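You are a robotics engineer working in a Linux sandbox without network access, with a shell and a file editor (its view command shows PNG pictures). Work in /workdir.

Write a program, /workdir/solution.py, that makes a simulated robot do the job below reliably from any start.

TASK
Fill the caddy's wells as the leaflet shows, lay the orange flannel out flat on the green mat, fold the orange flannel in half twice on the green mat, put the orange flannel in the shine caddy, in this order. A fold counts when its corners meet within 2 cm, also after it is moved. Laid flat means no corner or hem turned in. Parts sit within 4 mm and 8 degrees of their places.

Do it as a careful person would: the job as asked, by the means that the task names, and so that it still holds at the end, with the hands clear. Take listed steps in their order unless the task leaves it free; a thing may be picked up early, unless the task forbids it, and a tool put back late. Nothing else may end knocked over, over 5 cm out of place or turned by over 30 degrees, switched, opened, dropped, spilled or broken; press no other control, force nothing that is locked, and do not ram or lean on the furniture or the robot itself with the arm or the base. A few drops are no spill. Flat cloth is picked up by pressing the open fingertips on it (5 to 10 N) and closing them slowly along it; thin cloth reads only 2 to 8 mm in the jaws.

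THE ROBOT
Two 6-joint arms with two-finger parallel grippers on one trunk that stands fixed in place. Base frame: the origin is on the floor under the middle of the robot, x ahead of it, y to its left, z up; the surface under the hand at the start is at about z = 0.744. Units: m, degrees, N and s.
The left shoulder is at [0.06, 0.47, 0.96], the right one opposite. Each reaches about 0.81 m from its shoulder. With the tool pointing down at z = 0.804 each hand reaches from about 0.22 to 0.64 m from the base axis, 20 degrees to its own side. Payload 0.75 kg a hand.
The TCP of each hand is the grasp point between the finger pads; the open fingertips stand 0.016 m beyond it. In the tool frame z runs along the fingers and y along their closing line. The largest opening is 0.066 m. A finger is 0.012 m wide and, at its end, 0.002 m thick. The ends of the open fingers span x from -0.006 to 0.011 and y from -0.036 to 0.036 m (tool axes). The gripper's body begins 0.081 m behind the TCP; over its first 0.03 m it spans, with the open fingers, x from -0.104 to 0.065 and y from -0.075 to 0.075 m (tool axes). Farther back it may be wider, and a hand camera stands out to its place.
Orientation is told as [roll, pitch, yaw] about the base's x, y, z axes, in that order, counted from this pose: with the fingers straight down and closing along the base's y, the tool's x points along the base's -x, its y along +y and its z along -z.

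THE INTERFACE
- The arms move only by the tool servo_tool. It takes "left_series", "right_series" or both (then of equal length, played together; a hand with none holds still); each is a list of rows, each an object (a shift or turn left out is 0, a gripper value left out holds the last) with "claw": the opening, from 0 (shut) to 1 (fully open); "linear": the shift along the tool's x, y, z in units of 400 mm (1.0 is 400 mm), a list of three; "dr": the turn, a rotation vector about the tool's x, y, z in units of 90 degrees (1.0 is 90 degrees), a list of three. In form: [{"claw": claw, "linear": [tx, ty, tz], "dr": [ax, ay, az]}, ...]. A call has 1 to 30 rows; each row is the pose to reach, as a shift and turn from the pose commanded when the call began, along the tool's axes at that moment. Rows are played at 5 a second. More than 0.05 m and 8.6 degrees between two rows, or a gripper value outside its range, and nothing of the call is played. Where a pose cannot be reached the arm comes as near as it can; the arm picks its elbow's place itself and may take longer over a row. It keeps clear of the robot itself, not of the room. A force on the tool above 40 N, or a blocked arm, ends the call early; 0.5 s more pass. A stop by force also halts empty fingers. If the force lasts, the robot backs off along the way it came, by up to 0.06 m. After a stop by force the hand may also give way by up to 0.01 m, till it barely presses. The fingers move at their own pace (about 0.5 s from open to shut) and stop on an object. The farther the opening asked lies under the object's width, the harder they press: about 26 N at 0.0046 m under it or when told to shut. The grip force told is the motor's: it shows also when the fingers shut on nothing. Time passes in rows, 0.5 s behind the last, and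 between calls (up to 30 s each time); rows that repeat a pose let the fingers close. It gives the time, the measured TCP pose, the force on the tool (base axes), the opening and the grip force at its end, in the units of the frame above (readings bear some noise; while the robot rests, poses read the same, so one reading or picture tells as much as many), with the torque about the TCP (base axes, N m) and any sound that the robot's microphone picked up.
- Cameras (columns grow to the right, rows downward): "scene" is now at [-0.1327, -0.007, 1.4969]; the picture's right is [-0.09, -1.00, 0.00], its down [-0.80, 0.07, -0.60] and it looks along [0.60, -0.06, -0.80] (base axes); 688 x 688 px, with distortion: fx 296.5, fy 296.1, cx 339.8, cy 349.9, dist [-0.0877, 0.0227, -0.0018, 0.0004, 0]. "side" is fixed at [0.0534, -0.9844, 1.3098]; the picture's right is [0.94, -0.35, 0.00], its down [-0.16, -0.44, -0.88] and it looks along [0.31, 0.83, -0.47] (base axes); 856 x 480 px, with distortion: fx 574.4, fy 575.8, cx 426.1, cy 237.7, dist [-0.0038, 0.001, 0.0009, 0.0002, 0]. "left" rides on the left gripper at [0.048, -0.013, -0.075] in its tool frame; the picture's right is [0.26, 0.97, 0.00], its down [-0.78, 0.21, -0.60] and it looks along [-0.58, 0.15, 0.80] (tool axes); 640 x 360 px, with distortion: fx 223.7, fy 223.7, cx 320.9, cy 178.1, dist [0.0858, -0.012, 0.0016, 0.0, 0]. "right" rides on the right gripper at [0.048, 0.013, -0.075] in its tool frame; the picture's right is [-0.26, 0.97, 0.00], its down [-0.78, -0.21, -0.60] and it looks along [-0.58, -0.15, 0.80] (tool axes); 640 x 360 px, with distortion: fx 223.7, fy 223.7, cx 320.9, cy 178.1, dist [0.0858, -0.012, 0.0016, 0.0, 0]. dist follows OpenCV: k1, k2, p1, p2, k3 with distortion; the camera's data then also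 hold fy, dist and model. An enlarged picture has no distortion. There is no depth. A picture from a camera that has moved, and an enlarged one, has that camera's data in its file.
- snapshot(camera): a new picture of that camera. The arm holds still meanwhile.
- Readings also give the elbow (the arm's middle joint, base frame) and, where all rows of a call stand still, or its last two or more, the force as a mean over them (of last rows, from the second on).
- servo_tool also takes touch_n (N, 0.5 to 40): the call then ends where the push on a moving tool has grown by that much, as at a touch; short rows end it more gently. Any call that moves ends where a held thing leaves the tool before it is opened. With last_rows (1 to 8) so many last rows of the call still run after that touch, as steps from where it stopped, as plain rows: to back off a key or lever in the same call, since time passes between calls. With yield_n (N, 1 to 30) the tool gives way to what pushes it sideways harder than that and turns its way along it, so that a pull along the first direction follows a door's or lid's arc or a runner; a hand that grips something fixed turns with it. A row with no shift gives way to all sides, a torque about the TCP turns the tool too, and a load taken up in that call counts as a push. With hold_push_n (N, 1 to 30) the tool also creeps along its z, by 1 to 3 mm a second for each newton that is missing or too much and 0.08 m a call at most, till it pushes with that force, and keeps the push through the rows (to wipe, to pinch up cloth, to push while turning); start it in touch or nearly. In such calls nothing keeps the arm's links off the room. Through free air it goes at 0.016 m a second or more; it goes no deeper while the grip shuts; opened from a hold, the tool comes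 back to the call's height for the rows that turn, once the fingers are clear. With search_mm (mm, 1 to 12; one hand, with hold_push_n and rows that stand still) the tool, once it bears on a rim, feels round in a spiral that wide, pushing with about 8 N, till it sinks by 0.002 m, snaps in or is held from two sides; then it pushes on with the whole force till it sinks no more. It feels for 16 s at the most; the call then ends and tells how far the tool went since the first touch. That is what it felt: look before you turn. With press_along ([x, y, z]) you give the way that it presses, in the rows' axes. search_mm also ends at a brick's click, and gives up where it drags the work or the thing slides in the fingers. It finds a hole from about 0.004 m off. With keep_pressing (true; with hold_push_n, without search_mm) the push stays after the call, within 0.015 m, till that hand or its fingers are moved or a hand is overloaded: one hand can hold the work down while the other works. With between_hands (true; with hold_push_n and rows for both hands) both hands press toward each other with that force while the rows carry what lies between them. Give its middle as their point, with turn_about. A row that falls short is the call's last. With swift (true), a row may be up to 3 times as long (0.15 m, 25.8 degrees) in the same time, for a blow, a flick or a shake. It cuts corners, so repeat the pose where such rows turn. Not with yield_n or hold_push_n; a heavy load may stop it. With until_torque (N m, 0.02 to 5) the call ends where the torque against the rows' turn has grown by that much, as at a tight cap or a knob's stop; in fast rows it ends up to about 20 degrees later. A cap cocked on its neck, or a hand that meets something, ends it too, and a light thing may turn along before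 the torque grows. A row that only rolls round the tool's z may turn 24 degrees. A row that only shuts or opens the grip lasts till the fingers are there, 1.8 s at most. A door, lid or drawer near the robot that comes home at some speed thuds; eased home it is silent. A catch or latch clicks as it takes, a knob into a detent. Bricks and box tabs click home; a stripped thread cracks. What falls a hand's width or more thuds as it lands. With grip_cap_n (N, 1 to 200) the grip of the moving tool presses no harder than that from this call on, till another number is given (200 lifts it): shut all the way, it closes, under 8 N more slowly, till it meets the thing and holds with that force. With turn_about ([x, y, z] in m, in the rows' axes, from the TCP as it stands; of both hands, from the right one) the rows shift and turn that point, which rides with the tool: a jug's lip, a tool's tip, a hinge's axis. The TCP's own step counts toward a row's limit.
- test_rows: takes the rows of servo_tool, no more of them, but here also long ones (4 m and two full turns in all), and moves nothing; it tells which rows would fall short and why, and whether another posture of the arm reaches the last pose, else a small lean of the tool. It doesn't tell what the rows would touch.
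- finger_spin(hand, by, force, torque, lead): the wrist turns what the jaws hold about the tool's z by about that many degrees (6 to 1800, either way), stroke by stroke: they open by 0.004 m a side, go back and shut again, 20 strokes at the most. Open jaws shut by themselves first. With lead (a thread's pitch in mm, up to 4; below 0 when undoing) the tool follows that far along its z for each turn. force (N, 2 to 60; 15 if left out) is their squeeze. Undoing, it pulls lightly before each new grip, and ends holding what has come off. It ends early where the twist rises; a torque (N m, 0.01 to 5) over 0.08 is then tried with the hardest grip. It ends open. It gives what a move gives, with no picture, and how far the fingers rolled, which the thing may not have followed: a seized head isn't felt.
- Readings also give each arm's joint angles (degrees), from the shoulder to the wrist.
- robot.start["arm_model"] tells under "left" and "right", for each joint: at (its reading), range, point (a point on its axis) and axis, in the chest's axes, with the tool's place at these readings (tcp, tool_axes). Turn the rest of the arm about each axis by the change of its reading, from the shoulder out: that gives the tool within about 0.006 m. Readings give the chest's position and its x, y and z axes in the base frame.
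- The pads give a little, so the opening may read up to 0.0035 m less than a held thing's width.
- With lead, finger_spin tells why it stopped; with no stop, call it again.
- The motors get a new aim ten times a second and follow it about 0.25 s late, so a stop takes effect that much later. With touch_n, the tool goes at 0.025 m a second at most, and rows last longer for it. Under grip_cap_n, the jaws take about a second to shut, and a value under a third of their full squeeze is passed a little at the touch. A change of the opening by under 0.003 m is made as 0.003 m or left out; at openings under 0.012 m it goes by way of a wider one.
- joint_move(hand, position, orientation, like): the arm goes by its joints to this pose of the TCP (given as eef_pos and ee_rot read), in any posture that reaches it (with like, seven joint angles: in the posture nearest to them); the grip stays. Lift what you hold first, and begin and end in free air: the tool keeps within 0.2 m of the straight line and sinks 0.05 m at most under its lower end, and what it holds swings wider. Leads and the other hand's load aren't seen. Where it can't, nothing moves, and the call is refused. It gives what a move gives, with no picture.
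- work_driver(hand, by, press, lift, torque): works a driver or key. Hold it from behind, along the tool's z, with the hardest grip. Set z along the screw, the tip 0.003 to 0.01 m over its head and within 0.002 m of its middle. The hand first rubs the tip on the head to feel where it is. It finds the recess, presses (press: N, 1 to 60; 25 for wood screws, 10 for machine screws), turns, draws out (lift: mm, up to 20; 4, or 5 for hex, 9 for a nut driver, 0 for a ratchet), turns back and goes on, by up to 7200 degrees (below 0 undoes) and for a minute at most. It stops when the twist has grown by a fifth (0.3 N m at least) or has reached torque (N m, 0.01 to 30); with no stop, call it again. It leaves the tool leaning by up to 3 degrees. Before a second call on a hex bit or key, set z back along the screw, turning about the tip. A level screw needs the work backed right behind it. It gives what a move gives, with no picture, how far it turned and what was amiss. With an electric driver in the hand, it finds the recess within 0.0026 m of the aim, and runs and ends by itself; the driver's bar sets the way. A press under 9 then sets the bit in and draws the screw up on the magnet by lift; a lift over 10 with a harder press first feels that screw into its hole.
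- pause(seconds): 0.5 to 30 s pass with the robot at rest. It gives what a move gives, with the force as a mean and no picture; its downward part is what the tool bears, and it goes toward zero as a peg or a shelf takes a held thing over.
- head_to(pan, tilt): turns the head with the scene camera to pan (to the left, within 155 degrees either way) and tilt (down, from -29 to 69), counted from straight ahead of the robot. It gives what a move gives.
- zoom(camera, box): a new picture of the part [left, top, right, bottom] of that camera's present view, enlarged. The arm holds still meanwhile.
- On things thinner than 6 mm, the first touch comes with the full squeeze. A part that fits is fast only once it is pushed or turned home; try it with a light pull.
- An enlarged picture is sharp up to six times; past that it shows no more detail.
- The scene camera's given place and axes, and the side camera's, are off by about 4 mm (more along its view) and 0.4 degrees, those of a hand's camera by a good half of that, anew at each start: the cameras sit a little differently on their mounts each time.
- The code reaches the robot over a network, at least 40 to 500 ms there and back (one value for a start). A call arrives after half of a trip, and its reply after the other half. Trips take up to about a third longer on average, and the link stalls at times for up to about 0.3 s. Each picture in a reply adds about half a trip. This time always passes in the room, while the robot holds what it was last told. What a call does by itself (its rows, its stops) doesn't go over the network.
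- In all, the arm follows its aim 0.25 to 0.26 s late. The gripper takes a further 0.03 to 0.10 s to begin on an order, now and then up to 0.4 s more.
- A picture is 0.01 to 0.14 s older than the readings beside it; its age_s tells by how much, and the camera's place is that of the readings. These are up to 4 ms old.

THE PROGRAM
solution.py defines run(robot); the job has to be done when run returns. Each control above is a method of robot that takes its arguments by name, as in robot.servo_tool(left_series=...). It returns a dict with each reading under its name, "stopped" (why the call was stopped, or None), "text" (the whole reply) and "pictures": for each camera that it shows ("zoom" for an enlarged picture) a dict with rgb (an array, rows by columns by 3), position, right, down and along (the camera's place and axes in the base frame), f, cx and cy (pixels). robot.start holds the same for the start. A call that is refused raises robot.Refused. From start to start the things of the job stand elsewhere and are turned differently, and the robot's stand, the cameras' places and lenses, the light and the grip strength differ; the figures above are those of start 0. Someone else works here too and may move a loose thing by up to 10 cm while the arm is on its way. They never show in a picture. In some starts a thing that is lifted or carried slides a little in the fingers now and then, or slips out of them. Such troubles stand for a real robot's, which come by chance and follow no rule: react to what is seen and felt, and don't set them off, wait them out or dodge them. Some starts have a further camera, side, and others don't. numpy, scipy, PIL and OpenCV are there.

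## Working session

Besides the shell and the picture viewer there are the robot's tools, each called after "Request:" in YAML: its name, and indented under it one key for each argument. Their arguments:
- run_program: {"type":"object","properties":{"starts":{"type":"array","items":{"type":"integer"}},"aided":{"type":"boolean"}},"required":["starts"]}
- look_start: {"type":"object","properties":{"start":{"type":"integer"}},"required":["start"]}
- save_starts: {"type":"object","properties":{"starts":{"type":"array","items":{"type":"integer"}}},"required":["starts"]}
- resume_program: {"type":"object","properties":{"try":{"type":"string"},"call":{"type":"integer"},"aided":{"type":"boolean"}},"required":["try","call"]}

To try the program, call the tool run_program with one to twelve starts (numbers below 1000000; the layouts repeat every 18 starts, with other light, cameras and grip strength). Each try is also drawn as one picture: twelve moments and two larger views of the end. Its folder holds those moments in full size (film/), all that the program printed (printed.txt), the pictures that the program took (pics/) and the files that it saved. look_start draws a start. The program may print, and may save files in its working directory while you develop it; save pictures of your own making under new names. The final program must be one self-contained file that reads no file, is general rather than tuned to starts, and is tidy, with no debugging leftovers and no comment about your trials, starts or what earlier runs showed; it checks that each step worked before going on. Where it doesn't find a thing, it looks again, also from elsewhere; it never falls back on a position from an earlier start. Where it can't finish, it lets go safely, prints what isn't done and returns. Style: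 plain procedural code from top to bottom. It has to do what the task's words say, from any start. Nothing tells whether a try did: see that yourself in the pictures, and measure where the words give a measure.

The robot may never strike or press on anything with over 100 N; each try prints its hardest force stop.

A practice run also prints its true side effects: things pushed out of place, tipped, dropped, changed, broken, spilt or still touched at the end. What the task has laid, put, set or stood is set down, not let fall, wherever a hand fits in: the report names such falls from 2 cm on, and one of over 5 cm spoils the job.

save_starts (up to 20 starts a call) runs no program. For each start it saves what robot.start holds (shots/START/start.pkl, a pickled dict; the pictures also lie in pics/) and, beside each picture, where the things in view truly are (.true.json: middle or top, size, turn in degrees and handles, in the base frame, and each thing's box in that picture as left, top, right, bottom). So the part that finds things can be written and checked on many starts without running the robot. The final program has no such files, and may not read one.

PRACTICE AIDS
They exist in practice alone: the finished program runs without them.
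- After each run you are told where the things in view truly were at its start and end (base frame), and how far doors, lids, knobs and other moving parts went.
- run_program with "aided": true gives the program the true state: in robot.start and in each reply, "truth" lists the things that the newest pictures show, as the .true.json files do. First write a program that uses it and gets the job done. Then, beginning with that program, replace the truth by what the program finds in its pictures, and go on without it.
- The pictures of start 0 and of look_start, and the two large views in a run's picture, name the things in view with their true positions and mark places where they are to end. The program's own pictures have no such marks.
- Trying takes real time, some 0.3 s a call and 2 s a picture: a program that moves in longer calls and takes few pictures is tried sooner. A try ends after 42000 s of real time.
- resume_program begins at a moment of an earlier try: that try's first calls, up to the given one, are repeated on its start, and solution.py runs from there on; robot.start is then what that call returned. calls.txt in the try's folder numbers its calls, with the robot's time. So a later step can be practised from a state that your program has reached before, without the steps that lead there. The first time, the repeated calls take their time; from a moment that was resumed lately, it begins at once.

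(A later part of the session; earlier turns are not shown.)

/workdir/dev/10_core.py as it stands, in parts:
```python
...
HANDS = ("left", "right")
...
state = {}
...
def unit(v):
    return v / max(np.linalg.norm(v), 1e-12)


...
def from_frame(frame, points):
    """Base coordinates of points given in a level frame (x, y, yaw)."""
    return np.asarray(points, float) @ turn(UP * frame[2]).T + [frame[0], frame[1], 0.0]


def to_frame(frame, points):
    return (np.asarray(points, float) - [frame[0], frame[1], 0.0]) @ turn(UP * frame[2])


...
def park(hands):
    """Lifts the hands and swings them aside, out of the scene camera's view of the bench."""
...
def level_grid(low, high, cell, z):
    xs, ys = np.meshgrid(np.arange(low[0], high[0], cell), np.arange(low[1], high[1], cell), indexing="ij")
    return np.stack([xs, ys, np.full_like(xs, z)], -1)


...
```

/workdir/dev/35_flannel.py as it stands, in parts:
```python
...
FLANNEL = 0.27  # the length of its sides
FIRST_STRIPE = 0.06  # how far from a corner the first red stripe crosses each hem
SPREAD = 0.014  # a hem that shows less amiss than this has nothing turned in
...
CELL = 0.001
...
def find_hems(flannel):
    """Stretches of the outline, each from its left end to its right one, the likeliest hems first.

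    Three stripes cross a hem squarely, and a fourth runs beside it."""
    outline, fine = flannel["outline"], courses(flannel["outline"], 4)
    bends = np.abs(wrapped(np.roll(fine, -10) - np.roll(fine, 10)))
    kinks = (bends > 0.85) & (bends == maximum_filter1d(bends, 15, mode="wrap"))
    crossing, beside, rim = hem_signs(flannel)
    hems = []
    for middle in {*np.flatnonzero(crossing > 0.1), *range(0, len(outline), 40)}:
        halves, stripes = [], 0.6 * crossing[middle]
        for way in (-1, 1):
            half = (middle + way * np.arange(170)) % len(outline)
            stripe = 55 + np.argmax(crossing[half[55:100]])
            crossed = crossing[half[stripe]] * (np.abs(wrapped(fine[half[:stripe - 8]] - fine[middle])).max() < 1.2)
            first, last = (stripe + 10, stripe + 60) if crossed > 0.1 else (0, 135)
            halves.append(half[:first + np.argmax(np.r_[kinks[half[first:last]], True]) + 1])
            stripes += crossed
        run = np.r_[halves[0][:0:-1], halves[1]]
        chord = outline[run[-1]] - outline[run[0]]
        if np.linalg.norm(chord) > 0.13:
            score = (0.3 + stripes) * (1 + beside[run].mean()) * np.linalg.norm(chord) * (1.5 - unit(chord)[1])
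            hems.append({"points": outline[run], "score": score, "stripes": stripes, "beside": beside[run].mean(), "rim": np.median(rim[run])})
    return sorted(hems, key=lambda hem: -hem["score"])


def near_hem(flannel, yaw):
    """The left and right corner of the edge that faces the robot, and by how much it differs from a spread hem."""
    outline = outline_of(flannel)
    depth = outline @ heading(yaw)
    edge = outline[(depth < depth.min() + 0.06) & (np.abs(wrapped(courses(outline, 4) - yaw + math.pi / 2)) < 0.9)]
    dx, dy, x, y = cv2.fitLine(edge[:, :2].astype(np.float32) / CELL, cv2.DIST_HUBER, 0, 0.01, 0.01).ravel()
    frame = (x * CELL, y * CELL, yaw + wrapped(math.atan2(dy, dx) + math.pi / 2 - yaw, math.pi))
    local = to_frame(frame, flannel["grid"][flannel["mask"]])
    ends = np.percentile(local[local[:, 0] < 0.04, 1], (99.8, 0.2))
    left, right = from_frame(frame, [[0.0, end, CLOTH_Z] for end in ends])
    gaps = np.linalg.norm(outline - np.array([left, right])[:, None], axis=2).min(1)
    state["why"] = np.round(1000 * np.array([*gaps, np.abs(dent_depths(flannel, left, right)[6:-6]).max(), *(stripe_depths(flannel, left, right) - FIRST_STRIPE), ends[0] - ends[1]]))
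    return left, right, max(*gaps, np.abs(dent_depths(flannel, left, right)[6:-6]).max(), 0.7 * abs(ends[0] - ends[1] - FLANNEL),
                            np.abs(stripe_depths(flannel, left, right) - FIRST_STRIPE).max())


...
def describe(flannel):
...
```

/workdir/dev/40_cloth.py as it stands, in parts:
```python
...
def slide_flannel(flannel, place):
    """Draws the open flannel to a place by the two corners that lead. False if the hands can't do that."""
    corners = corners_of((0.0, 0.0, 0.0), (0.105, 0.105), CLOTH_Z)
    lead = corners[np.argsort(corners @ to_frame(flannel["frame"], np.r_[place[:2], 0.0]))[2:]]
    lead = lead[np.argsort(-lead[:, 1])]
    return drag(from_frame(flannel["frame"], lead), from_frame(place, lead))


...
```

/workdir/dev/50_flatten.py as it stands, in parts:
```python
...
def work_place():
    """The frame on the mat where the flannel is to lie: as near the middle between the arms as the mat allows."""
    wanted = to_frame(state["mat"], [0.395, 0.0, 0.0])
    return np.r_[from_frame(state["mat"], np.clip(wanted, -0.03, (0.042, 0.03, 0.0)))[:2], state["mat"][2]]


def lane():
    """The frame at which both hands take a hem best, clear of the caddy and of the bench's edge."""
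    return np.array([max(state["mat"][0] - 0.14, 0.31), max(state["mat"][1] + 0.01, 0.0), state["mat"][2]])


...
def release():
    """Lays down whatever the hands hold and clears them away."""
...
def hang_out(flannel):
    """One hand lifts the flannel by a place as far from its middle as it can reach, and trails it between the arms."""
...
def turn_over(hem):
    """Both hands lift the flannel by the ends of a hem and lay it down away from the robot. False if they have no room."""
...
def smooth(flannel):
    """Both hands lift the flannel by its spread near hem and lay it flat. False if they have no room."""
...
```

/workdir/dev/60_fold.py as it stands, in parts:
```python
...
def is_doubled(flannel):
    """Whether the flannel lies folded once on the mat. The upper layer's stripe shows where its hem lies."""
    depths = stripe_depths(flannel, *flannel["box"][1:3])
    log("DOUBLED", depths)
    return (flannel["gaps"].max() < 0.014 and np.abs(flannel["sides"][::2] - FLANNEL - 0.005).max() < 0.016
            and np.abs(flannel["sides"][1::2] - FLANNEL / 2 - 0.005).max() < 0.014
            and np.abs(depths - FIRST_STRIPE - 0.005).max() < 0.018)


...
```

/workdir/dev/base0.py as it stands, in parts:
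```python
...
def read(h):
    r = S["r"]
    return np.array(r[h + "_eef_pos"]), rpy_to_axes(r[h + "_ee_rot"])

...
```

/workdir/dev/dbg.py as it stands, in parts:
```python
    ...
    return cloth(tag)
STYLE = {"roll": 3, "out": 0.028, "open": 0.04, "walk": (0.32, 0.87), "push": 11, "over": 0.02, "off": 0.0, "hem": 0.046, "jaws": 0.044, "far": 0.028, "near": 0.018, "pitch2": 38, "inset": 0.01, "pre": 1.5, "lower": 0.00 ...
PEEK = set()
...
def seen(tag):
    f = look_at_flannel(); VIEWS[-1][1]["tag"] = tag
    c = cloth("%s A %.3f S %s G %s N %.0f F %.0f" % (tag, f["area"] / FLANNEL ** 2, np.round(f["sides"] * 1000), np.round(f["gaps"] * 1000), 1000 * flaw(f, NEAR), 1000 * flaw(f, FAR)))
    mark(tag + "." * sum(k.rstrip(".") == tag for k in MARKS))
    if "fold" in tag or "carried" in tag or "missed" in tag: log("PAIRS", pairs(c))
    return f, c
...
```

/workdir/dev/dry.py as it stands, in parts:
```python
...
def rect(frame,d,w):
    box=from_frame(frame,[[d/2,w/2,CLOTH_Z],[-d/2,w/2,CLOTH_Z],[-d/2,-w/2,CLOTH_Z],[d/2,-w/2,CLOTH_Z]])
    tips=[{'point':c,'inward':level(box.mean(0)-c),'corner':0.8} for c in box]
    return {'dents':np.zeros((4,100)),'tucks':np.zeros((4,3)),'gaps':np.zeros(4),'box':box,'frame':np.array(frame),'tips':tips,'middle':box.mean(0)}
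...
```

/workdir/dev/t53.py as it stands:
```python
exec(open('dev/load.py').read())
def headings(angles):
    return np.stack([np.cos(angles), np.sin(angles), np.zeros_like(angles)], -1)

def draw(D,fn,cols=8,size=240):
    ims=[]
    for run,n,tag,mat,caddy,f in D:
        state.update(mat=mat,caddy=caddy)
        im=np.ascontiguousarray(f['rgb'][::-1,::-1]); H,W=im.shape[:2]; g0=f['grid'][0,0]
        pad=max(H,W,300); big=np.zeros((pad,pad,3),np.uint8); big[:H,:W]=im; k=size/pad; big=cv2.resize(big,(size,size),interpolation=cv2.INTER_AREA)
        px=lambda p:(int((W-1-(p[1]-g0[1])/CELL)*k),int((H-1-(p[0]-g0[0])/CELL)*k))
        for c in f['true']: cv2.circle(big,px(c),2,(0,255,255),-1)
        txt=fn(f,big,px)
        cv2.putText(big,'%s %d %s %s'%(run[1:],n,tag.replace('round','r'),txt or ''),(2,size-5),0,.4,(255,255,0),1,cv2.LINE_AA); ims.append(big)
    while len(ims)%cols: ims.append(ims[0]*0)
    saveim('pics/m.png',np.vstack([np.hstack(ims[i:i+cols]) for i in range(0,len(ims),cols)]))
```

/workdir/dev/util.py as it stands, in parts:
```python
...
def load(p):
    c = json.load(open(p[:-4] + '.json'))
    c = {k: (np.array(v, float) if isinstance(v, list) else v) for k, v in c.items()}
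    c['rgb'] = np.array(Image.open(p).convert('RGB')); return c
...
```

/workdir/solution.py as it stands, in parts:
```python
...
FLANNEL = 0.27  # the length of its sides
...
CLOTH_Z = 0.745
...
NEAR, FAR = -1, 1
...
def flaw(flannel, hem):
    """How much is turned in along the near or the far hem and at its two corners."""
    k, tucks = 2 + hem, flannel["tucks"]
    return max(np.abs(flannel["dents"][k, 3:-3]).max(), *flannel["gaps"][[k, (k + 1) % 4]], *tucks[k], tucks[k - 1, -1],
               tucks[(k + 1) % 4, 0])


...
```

View /workdir/pics/m.png

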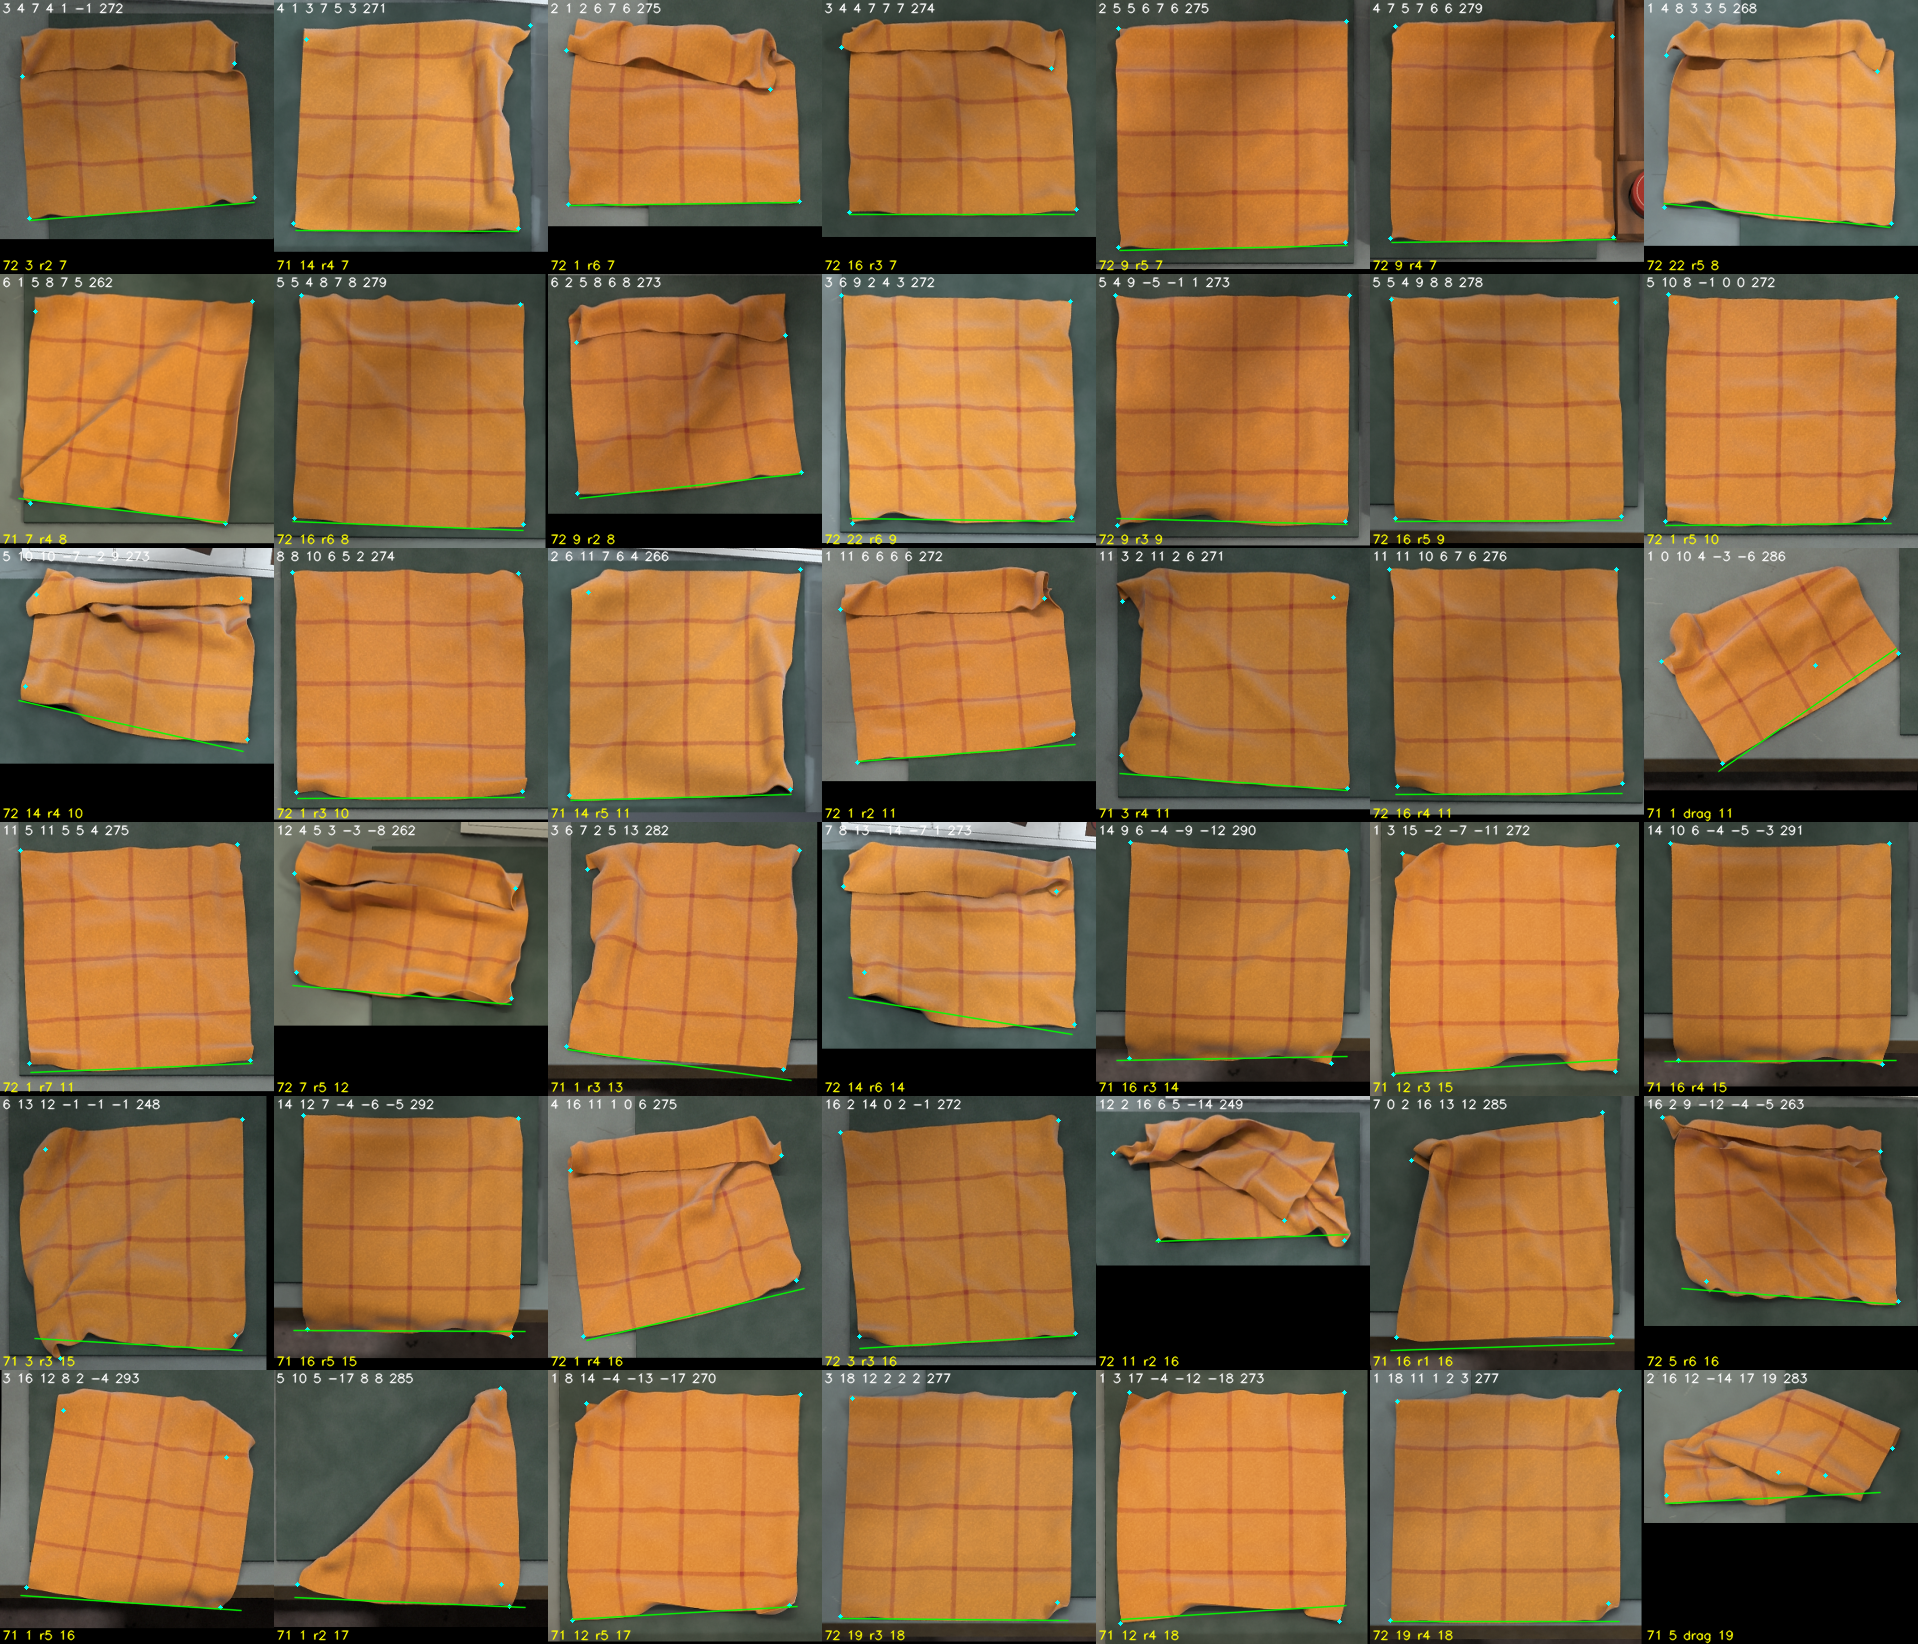

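```bash
cd /workdir && python3 - <<'E'
s=open('/workdir/dev/35_flannel.py').read()
s=s.replace("FIRST_STRIPE = 0.06  # how far from a corner the first red stripe crosses each hem","FIRST_STRIPE = 0.064  # how far from each hem a red stripe runs")
a=s.index("        run = np.r_[halves[0][:0:-1]"); b=s.index("def near_hem")
s=s[:a]+'''        run = np.r_[halves[0][:0:-1], halves[1]]
        chord = outline[run[-1]] - outline[run[0]]
        length = np.linalg.norm(chord)
        if length > 0.13:
            runs.append(((0.3 + stripes) * (1 + beside[run].mean()) * math.exp(2 * min(np.median(rim[run]), -0.1))
                         * length ** 3 / (CELL * len(run)) ** 2 * (1.5 - unit(chord)[1]), run))
    hems = []
    for _, run in sorted(runs, key=lambda run: -run[0]):
        if not any(run[len(run) // 2] in hem for hem in hems):
            hems.append(run)
    state["scores"] = [[s for s, r in runs if r is hem][0] for hem in hems]
    return [outline[hem] for hem in hems]


'''+s[b:]
s=s.replace("    hems = []\n    for middle in","    runs = []\n    for middle in")
open('/workdir/dev/35_flannel.py','w').write(s)
s=open('/workdir/dev/60_fold.py').read()
s=s.replace("np.abs(depths - FIRST_STRIPE - 0.005).max() < 0.018","np.abs(depths - FIRST_STRIPE).max() < 0.018")
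open('/workdir/dev/60_fold.py','w').write(s)
E
cat > dev/t57.py <<'E'
__name__,_n='x',__name__
exec(open('dev/t53.py').read())
def show_hems(f,im,px):
    shown=find_hems(f)[:2]
    for h,c in list(zip(shown,((0,255,0),(90,90,255))))[::-1]:
        cv2.polylines(im,[np.array([px(p) for p in h])],False,c,2,cv2.LINE_AA)
    return ' '.join('%.2f'%s for s in state['scores'][:2])
if _n=='__main__':
    D=pickle.load(open('/tmp/states.pkl','rb'))
    draw([d for d in D if d[2]=='round0'],show_hems,7,240)
E
python3 dev/t57.py
```

```text
(no output)
```

View /workdir/pics/m.png

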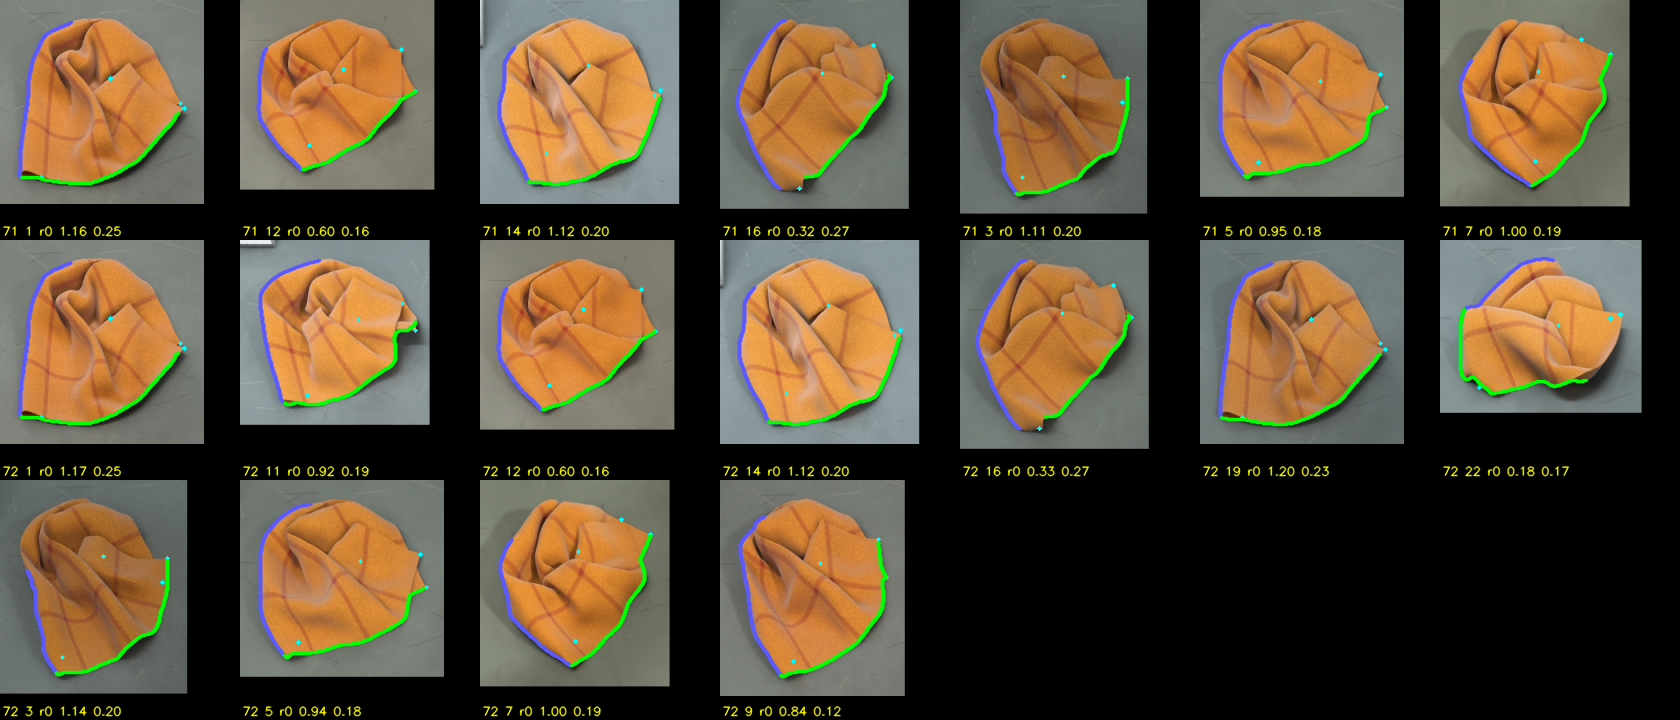

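```bash
cd /workdir && cat dev/dry.py; cat dev/fl2.sh; cat dev/peeks.py
```

```text
# kinematic dry run of the cloth steps on all mats
exec(open('/workdir/dev/load.py').read())
exec([l for l in open('/workdir/dev/dbg.py') if l.startswith('STYLE')][0])
def log(*a): pass
def peek(*a): pass
def show(*a): pass
def mark(*a): pass
def cloth(*a): pass
def cloth_now(): return np.zeros((4,3))
TRACE=[]; W={h:0.066 for h in HANDS}; CLASH=[]
def play(aims, claws=None, **o):
    for h,p in aims.items():
        for pose in p: TRACE.append((h,joints_of(h,*pose),pose))
        state['aim'][h]=p[-1]
        if claws and h in claws: W[h]=max(claws[h][-1]*FULL_OPENING,0.003)
    CLASH.append(not apart(state['goal']))
    return {'stopped':None}
def hand_pose(h): return state['goal'][h]
def opening(h): return W[h]
def thickness(h): return 0.0036
def reset_aim(h): pass
def take_stock(h): pass
def covered(p): return 0
_carrying=carrying; SHORT=[]
def carrying(hand, point, *a, **k):
    p=_carrying(hand, point, *a, **k); SHORT.append(np.linalg.norm(p[0]+p[1]@FINGERTIP-point)); return p
def setup(n, seed=0):
    t=truth_of(n); m=t['green mat']['top']; rng=np.random.default_rng(seed)
    state.update(mat=np.array([m[0],m[1],0.0]),caddy=np.array([m[0]-.01,m[1]-.325,0.0]),errors={h:np.r_[rng.normal(0,.03,6)*(seed>0),np.zeros(24)] for h in HANDS},trim={h:np.zeros(6) for h in HANDS},going={h:np.zeros(6) for h in HANDS},goal={},aim={},slant={h:0. for h in HANDS},push={h:0. for h in HANDS},astray=set())
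    for h in HANDS:
        W[h]=0.066
        f=math.radians(35)*SIDE[h]; state['goal'][h]=state['aim'][h]=(at_height(SHOULDER[h]+.27*heading(f),1.06),tool_axes(f))
def report(tag):
    out=''
    for h in HANDS:
        q=np.degrees([x[1] for x in TRACE if x[0]==h])
        if len(q): out+=' %s q2<%3.0f q4 %4.0f..%3.0f q5 %3.0f..%3.0f q6 %4.0f..%3.0f j%3.0f x%.3f'%(h[0],q[:,1].max(),q[:,3].min(),q[:,3].max(),q[:,4].min(),q[:,4].max(),q[:,5].min(),q[:,5].max(),np.abs(np.diff(q,axis=0)).max(),min(x[2][0][0] for x in TRACE if x[0]==h))
    print(tag,out,'short %.0f'%(1000*max(SHORT,default=0)),'clash',sum(CLASH)); TRACE.clear(); SHORT.clear(); CLASH.clear()
def rect(frame,d,w):
    box=from_frame(frame,[[d/2,w/2,CLOTH_Z],[-d/2,w/2,CLOTH_Z],[-d/2,-w/2,CLOTH_Z],[d/2,-w/2,CLOTH_Z]])
    tips=[{'point':c,'inward':level(box.mean(0)-c),'corner':0.8} for c in box]
    return {'dents':np.zeros((4,100)),'tucks':np.zeros((4,3)),'gaps':np.zeros(4),'box':box,'frame':np.array(frame),'tips':tips,'middle':box.mean(0)}
def free_hem(place,width): return from_frame(place,[0,0,CLOTH_Z]),place[2]+math.pi/2
_pr=pressing; PIT=[]
def pressing(hand,point,facing,pitch=0,*a):
    p=_pr(hand,point,facing,pitch,*a); PIT.append(None if p is None else round(np.degrees(attitude(p[1])[1])@heading(facing))); return p
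def quarter():
    x,y,yaw=fold_place(); return rect((x+.0675,y-SIDE[folding_hand()]*.0675,yaw),.135,.135)
SEEN=[None]
def seen(tag): return SEEN[0],None
MATS=(0,1,2,3,6,11,5,12,14,16)
if __name__=='__main__':
  for name in sys.argv[2:]:
    for n in MATS:
        setup(n,int(sys.argv[1]))
        try:
            if name=='f1': first_fold(rect(work_place(),.27,.27))
            if name=='near': SEEN[0]=rect(handy_place(NEAR),.27,.27); print(handy_place(NEAR).round(3),smooth(rect(handy_place(FAR),.27,.27),NEAR),end=' ')
            if name=='far': SEEN[0]=rect(handy_place(FAR),.27,.27); print(handy_place(FAR).round(3),smooth(rect(handy_place(NEAR),.27,.27),FAR),end=' ')
            if name=='f2': x,y,yaw=fold_place(); SEEN[0]=quarter(); second_fold(rect((x+.0675,y,yaw),.135,.27))
            if name=='stow': stow(quarter(),11)
            if name=='pair': SEEN[0]=rect((.38,.05,0.1),.27,.27); open_out(SEEN[0]); release()
            park(HANDS)
        except Exception as e:
            import traceback; print('ERR',traceback.format_exc()[-300:])
        report('%s %2d %s'%(name,n,PIT[-4:])); PIT.clear()
#!/bin/bash
# fl2.sh run : flatten log
sed -E 's/np\.(int64|float64)//g; s/([0-9]\.[0-9]{3})[0-9]+/\1/g; s/  +/ /g; s/\[ /[/g; s/array//g' $1/log.txt | sed -n '/MARK filled/,$p' | grep -E "SMOOTH|SLIDE|HEM |FIRST|TAKE|SECOND|STRETCH|CLOTH look|SHORT|STOP|REFUS|FREE|THICK|PAIRS|DOUBLED|TRAY" | sed -E 's/CLOTH look //; s/ \[\[.*//; s/ t[0-9]+//' | cut -c1-${2:-110}
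# peeks.py cols width tags(comma) run:from-to ... : montage of tagged views
exec(open('dev/load.py').read())
cols,w,tags=int(sys.argv[1]),int(sys.argv[2]),sys.argv[3].split(','); ims=[]
for a in sys.argv[4:]:
    run,_,rng=a.partition(':'); lo,hi=map(int,rng.split('-')) if rng else (0,1e9)
    calls,views,st=load_run(run)
    for v in views:
        n=int(os.path.basename(v['file']).split('_')[0])
        if lo<=n<=hi and v.get('tag','').startswith(tuple(tags)):
            im=v['rgb']; h=int(w*im.shape[0]/im.shape[1]); im=cv2.resize(im,(w,h),interpolation=cv2.INTER_AREA)
            cv2.putText(im,'%d:%d %s'%(num(run),n,v.get('tag','')),(2,12),0,.42,(255,255,0),1,cv2.LINE_AA); ims.append(im)
rows=[ims[i:i+cols] for i in range(0,len(ims),cols)]; out=[]
for r in rows:
    h=max(i.shape[0] for i in r); row=np.zeros((h,w*cols,3),np.uint8)
    for j,i in enumerate(r): row[:i.shape[0],j*w:j*w+w]=i
    out.append(row)
saveim('pics/m.png',np.vstack(out))
```

```bash
cd /workdir && python3 - <<'E'
s=open('dev/dbg.py').read()
s=s.replace('"rounds": 9, "tries": 1}','"rounds": 6, "tries": 1, "flat": 0.013, "lowerings": (0.0, 0.012)}').replace('"inset": 0.01','"inset": 0')
s=s.replace('''N %.0f F %.0f" % (tag, f["area"] / FLANNEL ** 2, np.round(f["sides"] * 1000), np.round(f["gaps"] * 1000), 1000 * flaw(f, NEAR), 1000 * flaw(f, FAR)))''','''N %.0f %s" % (tag, f["area"] / FLANNEL ** 2, np.round(f["sides"] * 1000), np.round(f["gaps"] * 1000), 1000 * near_hem(f, state["mat"][2])[2], state["why"]))''')
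open('dev/dbg.py','w').write(s)
s=open('dev/dry.py').read()
a=s.index('def rect('); b=s.index('_pr=pressing')
s=s[:a]+'''def rect(frame,d,w):
    g=level_grid(np.array(frame[:2])-.22,np.array(frame[:2])+.22,CELL,CLOTH_Z); l=np.abs(to_frame(frame,g))
    return describe({'grid':g,'mask':(l[...,0]<d/2)&(l[...,1]<w/2),'stripes':1.0*(np.abs(l[...,0]-d/2+.064)<.002),'warmth':l[...,0]*0+1.3})
def scene_zoom(r): return None
VIEWS=[[0,{}]]
def map_flannel(v,lo,hi): return rect(((lo[0]+hi[0])/2-.03+.06,(lo[1]+hi[1])/2,0),.12,.27)
'''+s[b:]
a=s.index("            if name=='near'"); b=s.index("            if name=='f2'")
s=s[:a]+'''            if name=='smooth': print(smooth(rect(lane()+[.12,0,0],.24,.27)),end=' ')
            if name=='turn': print(turn_over(np.linspace(from_frame(lane(),[.05,.14,CLOTH_Z]),from_frame(lane(),[.05,-.1,CLOTH_Z]),240)),end=' '); release()
            if name=='draw': print(draw(np.linspace([.46,.38,CLOTH_Z],[.58,.2,CLOTH_Z],220)),end=' '); release()
            if name=='hang': hang_out(rect((.45,.1,.3),.15,.2)); release()
            if name=='slide': print(slide_flannel(rect(work_place()-[.025,0,0],.27,.27),work_place()),end=' ')
'''+s[b:]
a=s.index("            if name=='pair'"); b=s.index("            park(HANDS)")
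s=s[:a]+s[b:]
open('dev/dry.py','w').write(s)
E
time python3 dev/dry.py 0 draw turn smooth f1 hang 2>&1 | cut -c1-190
```

```text
True draw  0 [0]  l q2< 71 q4   -0..  0 q5  63.. 89 q6   -0.. 38 j 14 x0.233 short 0 clash 0
True draw  1 [0]  l q2< 71 q4   -1..  0 q5  62.. 89 q6   -0.. 42 j 12 x0.257 short 0 clash 0
True draw  2 [0]  l q2< 71 q4   -0..  0 q5  63.. 89 q6   -0.. 38 j 14 x0.233 short 0 clash 0
True draw  3 [0]  l q2< 71 q4   -0..  0 q5  63.. 89 q6   -0.. 38 j 14 x0.233 short 0 clash 0
True draw  6 [0]  l q2< 71 q4   -0..  0 q5  63.. 89 q6   -0.. 38 j 14 x0.233 short 0 clash 0
True draw 11 [0]  l q2< 67 q4   -0..  0 q5  62.. 89 q6   -0.. 39 j 10 x0.240 short 0 clash 0
True draw  5 [0]  l q2< 67 q4   -0..  0 q5  57.. 89 q6   -0.. 42 j  6 x0.256 short 0 clash 0
True draw 12 [0]  l q2< 71 q4   -0..  0 q5  63.. 89 q6   -0.. 38 j 14 x0.233 short 0 clash 0
True draw 14 [18]  l q2< 57 q4  -18..  2 q5  38.. 89 q6   -0.. 51 j  6 x0.255 short 0 clash 0
True draw 16 [0]  l q2< 71 q4   -0..  0 q5  63.. 89 q6   -0.. 43 j 12 x0.264 short 0 clash 0
True turn  0 [14, 14]  l q2< 71 q4  -18..  0 q5  35.. 93 q6   -0.. 62 j 11 x0.221 r q2< 71 q4   -0.. 15 q5  39.. 95 q6  -62..  0 j 11 x0.221 short 0 clash 0
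True turn  1 [14, 14]  l q2< 72 q4  -17..  0 q5  41.. 90 q6   -0.. 67 j 16 x0.266 r q2< 72 q4   -0.. 16 q5  44.. 94 q6  -67..  0 j 16 x0.266 short 0 clash 0
True turn  2 [14, 14]  l q2< 71 q4  -18..  0 q5  35.. 93 q6   -0.. 62 j 11 x0.221 r q2< 71 q4   -0.. 15 q5  39.. 95 q6  -62..  0 j 11 x0.221 short 0 clash 0
True turn  3 [14, 14]  l q2< 71 q4  -18..  0 q5  35.. 93 q6   -0.. 62 j 11 x0.221 r q2< 71 q4   -0.. 15 q5  39.. 95 q6  -62..  0 j 11 x0.221 short 0 clash 0
True turn  6 [14, 14]  l q2< 71 q4  -18..  0 q5  36.. 93 q6   -0.. 62 j 11 x0.221 r q2< 71 q4   -0.. 15 q5  39.. 95 q6  -62..  0 j 11 x0.221 short 0 clash 0
True turn 11 [14, 14]  l q2< 69 q4  -19..  0 q5  34.. 90 q6   -0.. 65 j 11 x0.222 r q2< 71 q4   -0.. 14 q5  41.. 90 q6  -61..  0 j 12 x0.221 short 0 clash 0
True turn  5 [14, 14]  l q2< 63 q4  -22..  0 q5  31.. 89 q6   -0.. 73 j 10 x0.222 r q2< 72 q4   -0.. 15 q5  47.. 91 q6  -59..  0 j 11 x0.221 short 0 clash 0
True turn 12 [14, 14]  l q2< 71 q4  -18..  0 q5  35.. 93 q6   -0.. 62 j 11 x0.221 r q2< 71 q4   -0.. 15 q5  39.. 95 q6  -62..  0 j 11 x0.221 short 0 clash 0
True turn 14 [14, 14]  l q2< 55 q4  -22..  0 q5  31.. 89 q6   -0.. 73 j 10 x0.222 r q2< 69 q4   -0.. 16 q5  45.. 91 q6  -58..  0 j 11 x0.221 short 0 clash 0
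True turn 16 [14, 14]  l q2< 72 q4  -18..  0 q5  39.. 96 q6   -0.. 68 j 14 x0.266 r q2< 72 q4   -0.. 17 q5  47.. 94 q6  -66..  0 j 14 x0.266 short 0 clash 0
True smooth  0 [14, 14]  l q2< 56 q4  -18..  0 q5  30.. 94 q6   -0.. 57 j 12 x0.236 r q2< 53 q4   -0.. 29 q5  21.. 99 q6  -74..  0 j 15 x0.259 short 0 clash 0
True smooth  1 [14, 14]  l q2< 62 q4  -22..  0 q5  33.. 92 q6   -0.. 67 j  7 x0.273 r q2< 55 q4   -0.. 24 q5  28.. 95 q6  -76..  0 j 12 x0.278 short 0 clash 0
True smooth  2 [14, 14]  l q2< 60 q4  -18..  0 q5  30.. 93 q6   -0.. 61 j 13 x0.248 r q2< 52 q4   -0.. 27 q5  23.. 99 q6  -75..  0 j 12 x0.278 short 0 clash 0
True smooth  3 [14, 14]  l q2< 58 q4  -18..  0 q5  30.. 95 q6   -0.. 62 j 15 x0.266 r q2< 53 q4   -0.. 22 q5  25.. 93 q6  -67..  0 j 16 x0.278 short 0 clash 0
True smooth  6 [14, 14]  l q2< 56 q4  -18..  0 q5  29.. 94 q6   -0.. 63 j 12 x0.278 r q2< 54 q4   -0.. 18 q5  28.. 93 q6  -65..  0 j 11 x0.278 short 0 clash 0
True smooth 11 [14, 14]  l q2< 55 q4  -20..  0 q5  29.. 91 q6   -0.. 64 j 11 x0.278 r q2< 55 q4   -0.. 18 q5  29.. 96 q6  -64..  0 j 11 x0.278 short 0 clash 0
True smooth  5 [14, 14]  l q2< 54 q4  -24..  0 q5  26.. 99 q6   -0.. 71 j 15 x0.278 r q2< 56 q4   -0.. 15 q5  31.. 95 q6  -62..  0 j 14 x0.273 short 0 clash 0
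True smooth 12 [14, 14]  l q2< 55 q4  -18..  0 q5  30.. 93 q6   -0.. 57 j 13 x0.253 r q2< 53 q4   -0.. 23 q5  23.. 95 q6  -64..  0 j 12 x0.259 short 0 clash 0
True smooth 14 [14, 14]  l q2< 51 q4  -35..  0 q5  26.. 97 q6   -0.. 71 j 12 x0.227 r q2< 54 q4   -0.. 33 q5  31.. 95 q6  -58..  0 j 13 x0.227 short 0 clash 0
True smooth 16 [14, 14]  l q2< 58 q4  -19..  0 q5  33.. 97 q6   -0.. 67 j 13 x0.278 r q2< 58 q4   -0.. 17 q5  33.. 96 q6  -67..  0 j 13 x0.278 short 0 clash 0
f1  0 [14, 14]  l q2< 66 q4  -15..  0 q5  36.. 94 q6   -0.. 56 j 11 x0.223 r q2< 53 q4   -0.. 31 q5  20.. 95 q6  -76..  0 j 15 x0.224 short 0 clash 0
f1  1 [14, 14]  l q2< 66 q4  -22..  0 q5  33.. 96 q6   -0.. 67 j 12 x0.241 r q2< 55 q4   -0.. 26 q5  27.. 89 q6  -77..  0 j 12 x0.242 short 0 clash 0
f1  2 [14, 14]  l q2< 66 q4  -18..  0 q5  38.. 96 q6   -0.. 61 j 13 x0.223 r q2< 52 q4   -0.. 29 q5  22.. 89 q6  -76..  0 j 12 x0.224 short 0 clash 0
f1  3 [14, 14]  l q2< 64 q4  -16..  0 q5  33.. 92 q6   -0.. 62 j 16 x0.224 r q2< 53 q4   -0.. 24 q5  24.. 93 q6  -69..  0 j 16 x0.224 short 0 clash 0
f1  6 [14, 14]  l q2< 62 q4  -18..  0 q5  28.. 91 q6   -0.. 63 j 14 x0.224 r q2< 54 q4   -0.. 19 q5  27.. 89 q6  -67..  0 j 11 x0.224 short 0 clash 0
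f1 11 [14, 14]  l q2< 55 q4  -18..  0 q5  28.. 89 q6   -0.. 65 j 11 x0.224 r q2< 58 q4   -0.. 18 q5  28.. 89 q6  -64..  0 j 13 x0.224 short 0 clash 0
f1  5 [14, 14]  l q2< 54 q4  -22..  0 q5  25.. 91 q6   -0.. 69 j 15 x0.224 r q2< 64 q4   -0.. 16 q5  31.. 92 q6  -62..  0 j 16 x0.224 short 0 clash 0
f1 12 [14, 14]  l q2< 64 q4  -14..  0 q5  31.. 92 q6   -0.. 57 j 16 x0.224 r q2< 53 q4   -0.. 24 q5  22.. 89 q6  -69..  0 j 12 x0.224 short 0 clash 0
f1 14 [14, 14]  l q2< 51 q4  -35..  0 q5  23.. 97 q6   -0.. 69 j 14 x0.224 r q2< 64 q4   -0.. 33 q5  28.. 92 q6  -58..  0 j 16 x0.224 short 0 clash 0
f1 16 [14, 14]  l q2< 58 q4  -18..  0 q5  33.. 89 q6   -0.. 67 j 13 x0.241 r q2< 62 q4   -0.. 18 q5  33.. 91 q6  -67..  0 j 15 x0.241 short 0 clash 0
hang  0 [0]  l q2< 57 q4   -1..  0 q5  26..100 q6   -0.. 47 j 11 x0.278 short 52 clash 0
hang  1 [0]  l q2< 57 q4   -1..  0 q5  23..101 q6   -0.. 51 j 12 x0.278 short 65 clash 0
hang  2 [0]  l q2< 57 q4   -1..  0 q5  26..100 q6   -0.. 47 j 11 x0.278 short 52 clash 0
hang  3 [0]  l q2< 57 q4   -1..  0 q5  24.. 99 q6   -0.. 47 j 13 x0.278 short 12 clash 0
hang  6 [0]  l q2< 57 q4   -1..  0 q5  40..100 q6   -0.. 47 j 16 x0.278 short 0 clash 0
hang 11 [0]  l q2< 57 q4   -1..  0 q5  43.. 98 q6   -0.. 50 j 10 x0.278 short 0 clash 0
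hang  5 [0]  l q2< 57 q4   -1..  0 q5  40..103 q6   -0.. 55 j 14 x0.278 short 0 clash 0
hang 12 [0]  l q2< 57 q4   -1..  0 q5  24.. 99 q6   -0.. 47 j 13 x0.278 short 12 clash 0
hang 14 [6]  l q2< 53 q4   -1..  0 q5  40..103 q6   -0.. 55 j 14 x0.278 short 0 clash 0
hang 16 [0]  l q2< 57 q4   -1..  0 q5  48..100 q6   -0.. 53 j 13 x0.278 short 0 clash 0
real	0m13.875s
user	0m13.881s
sys	0m0.222s
```

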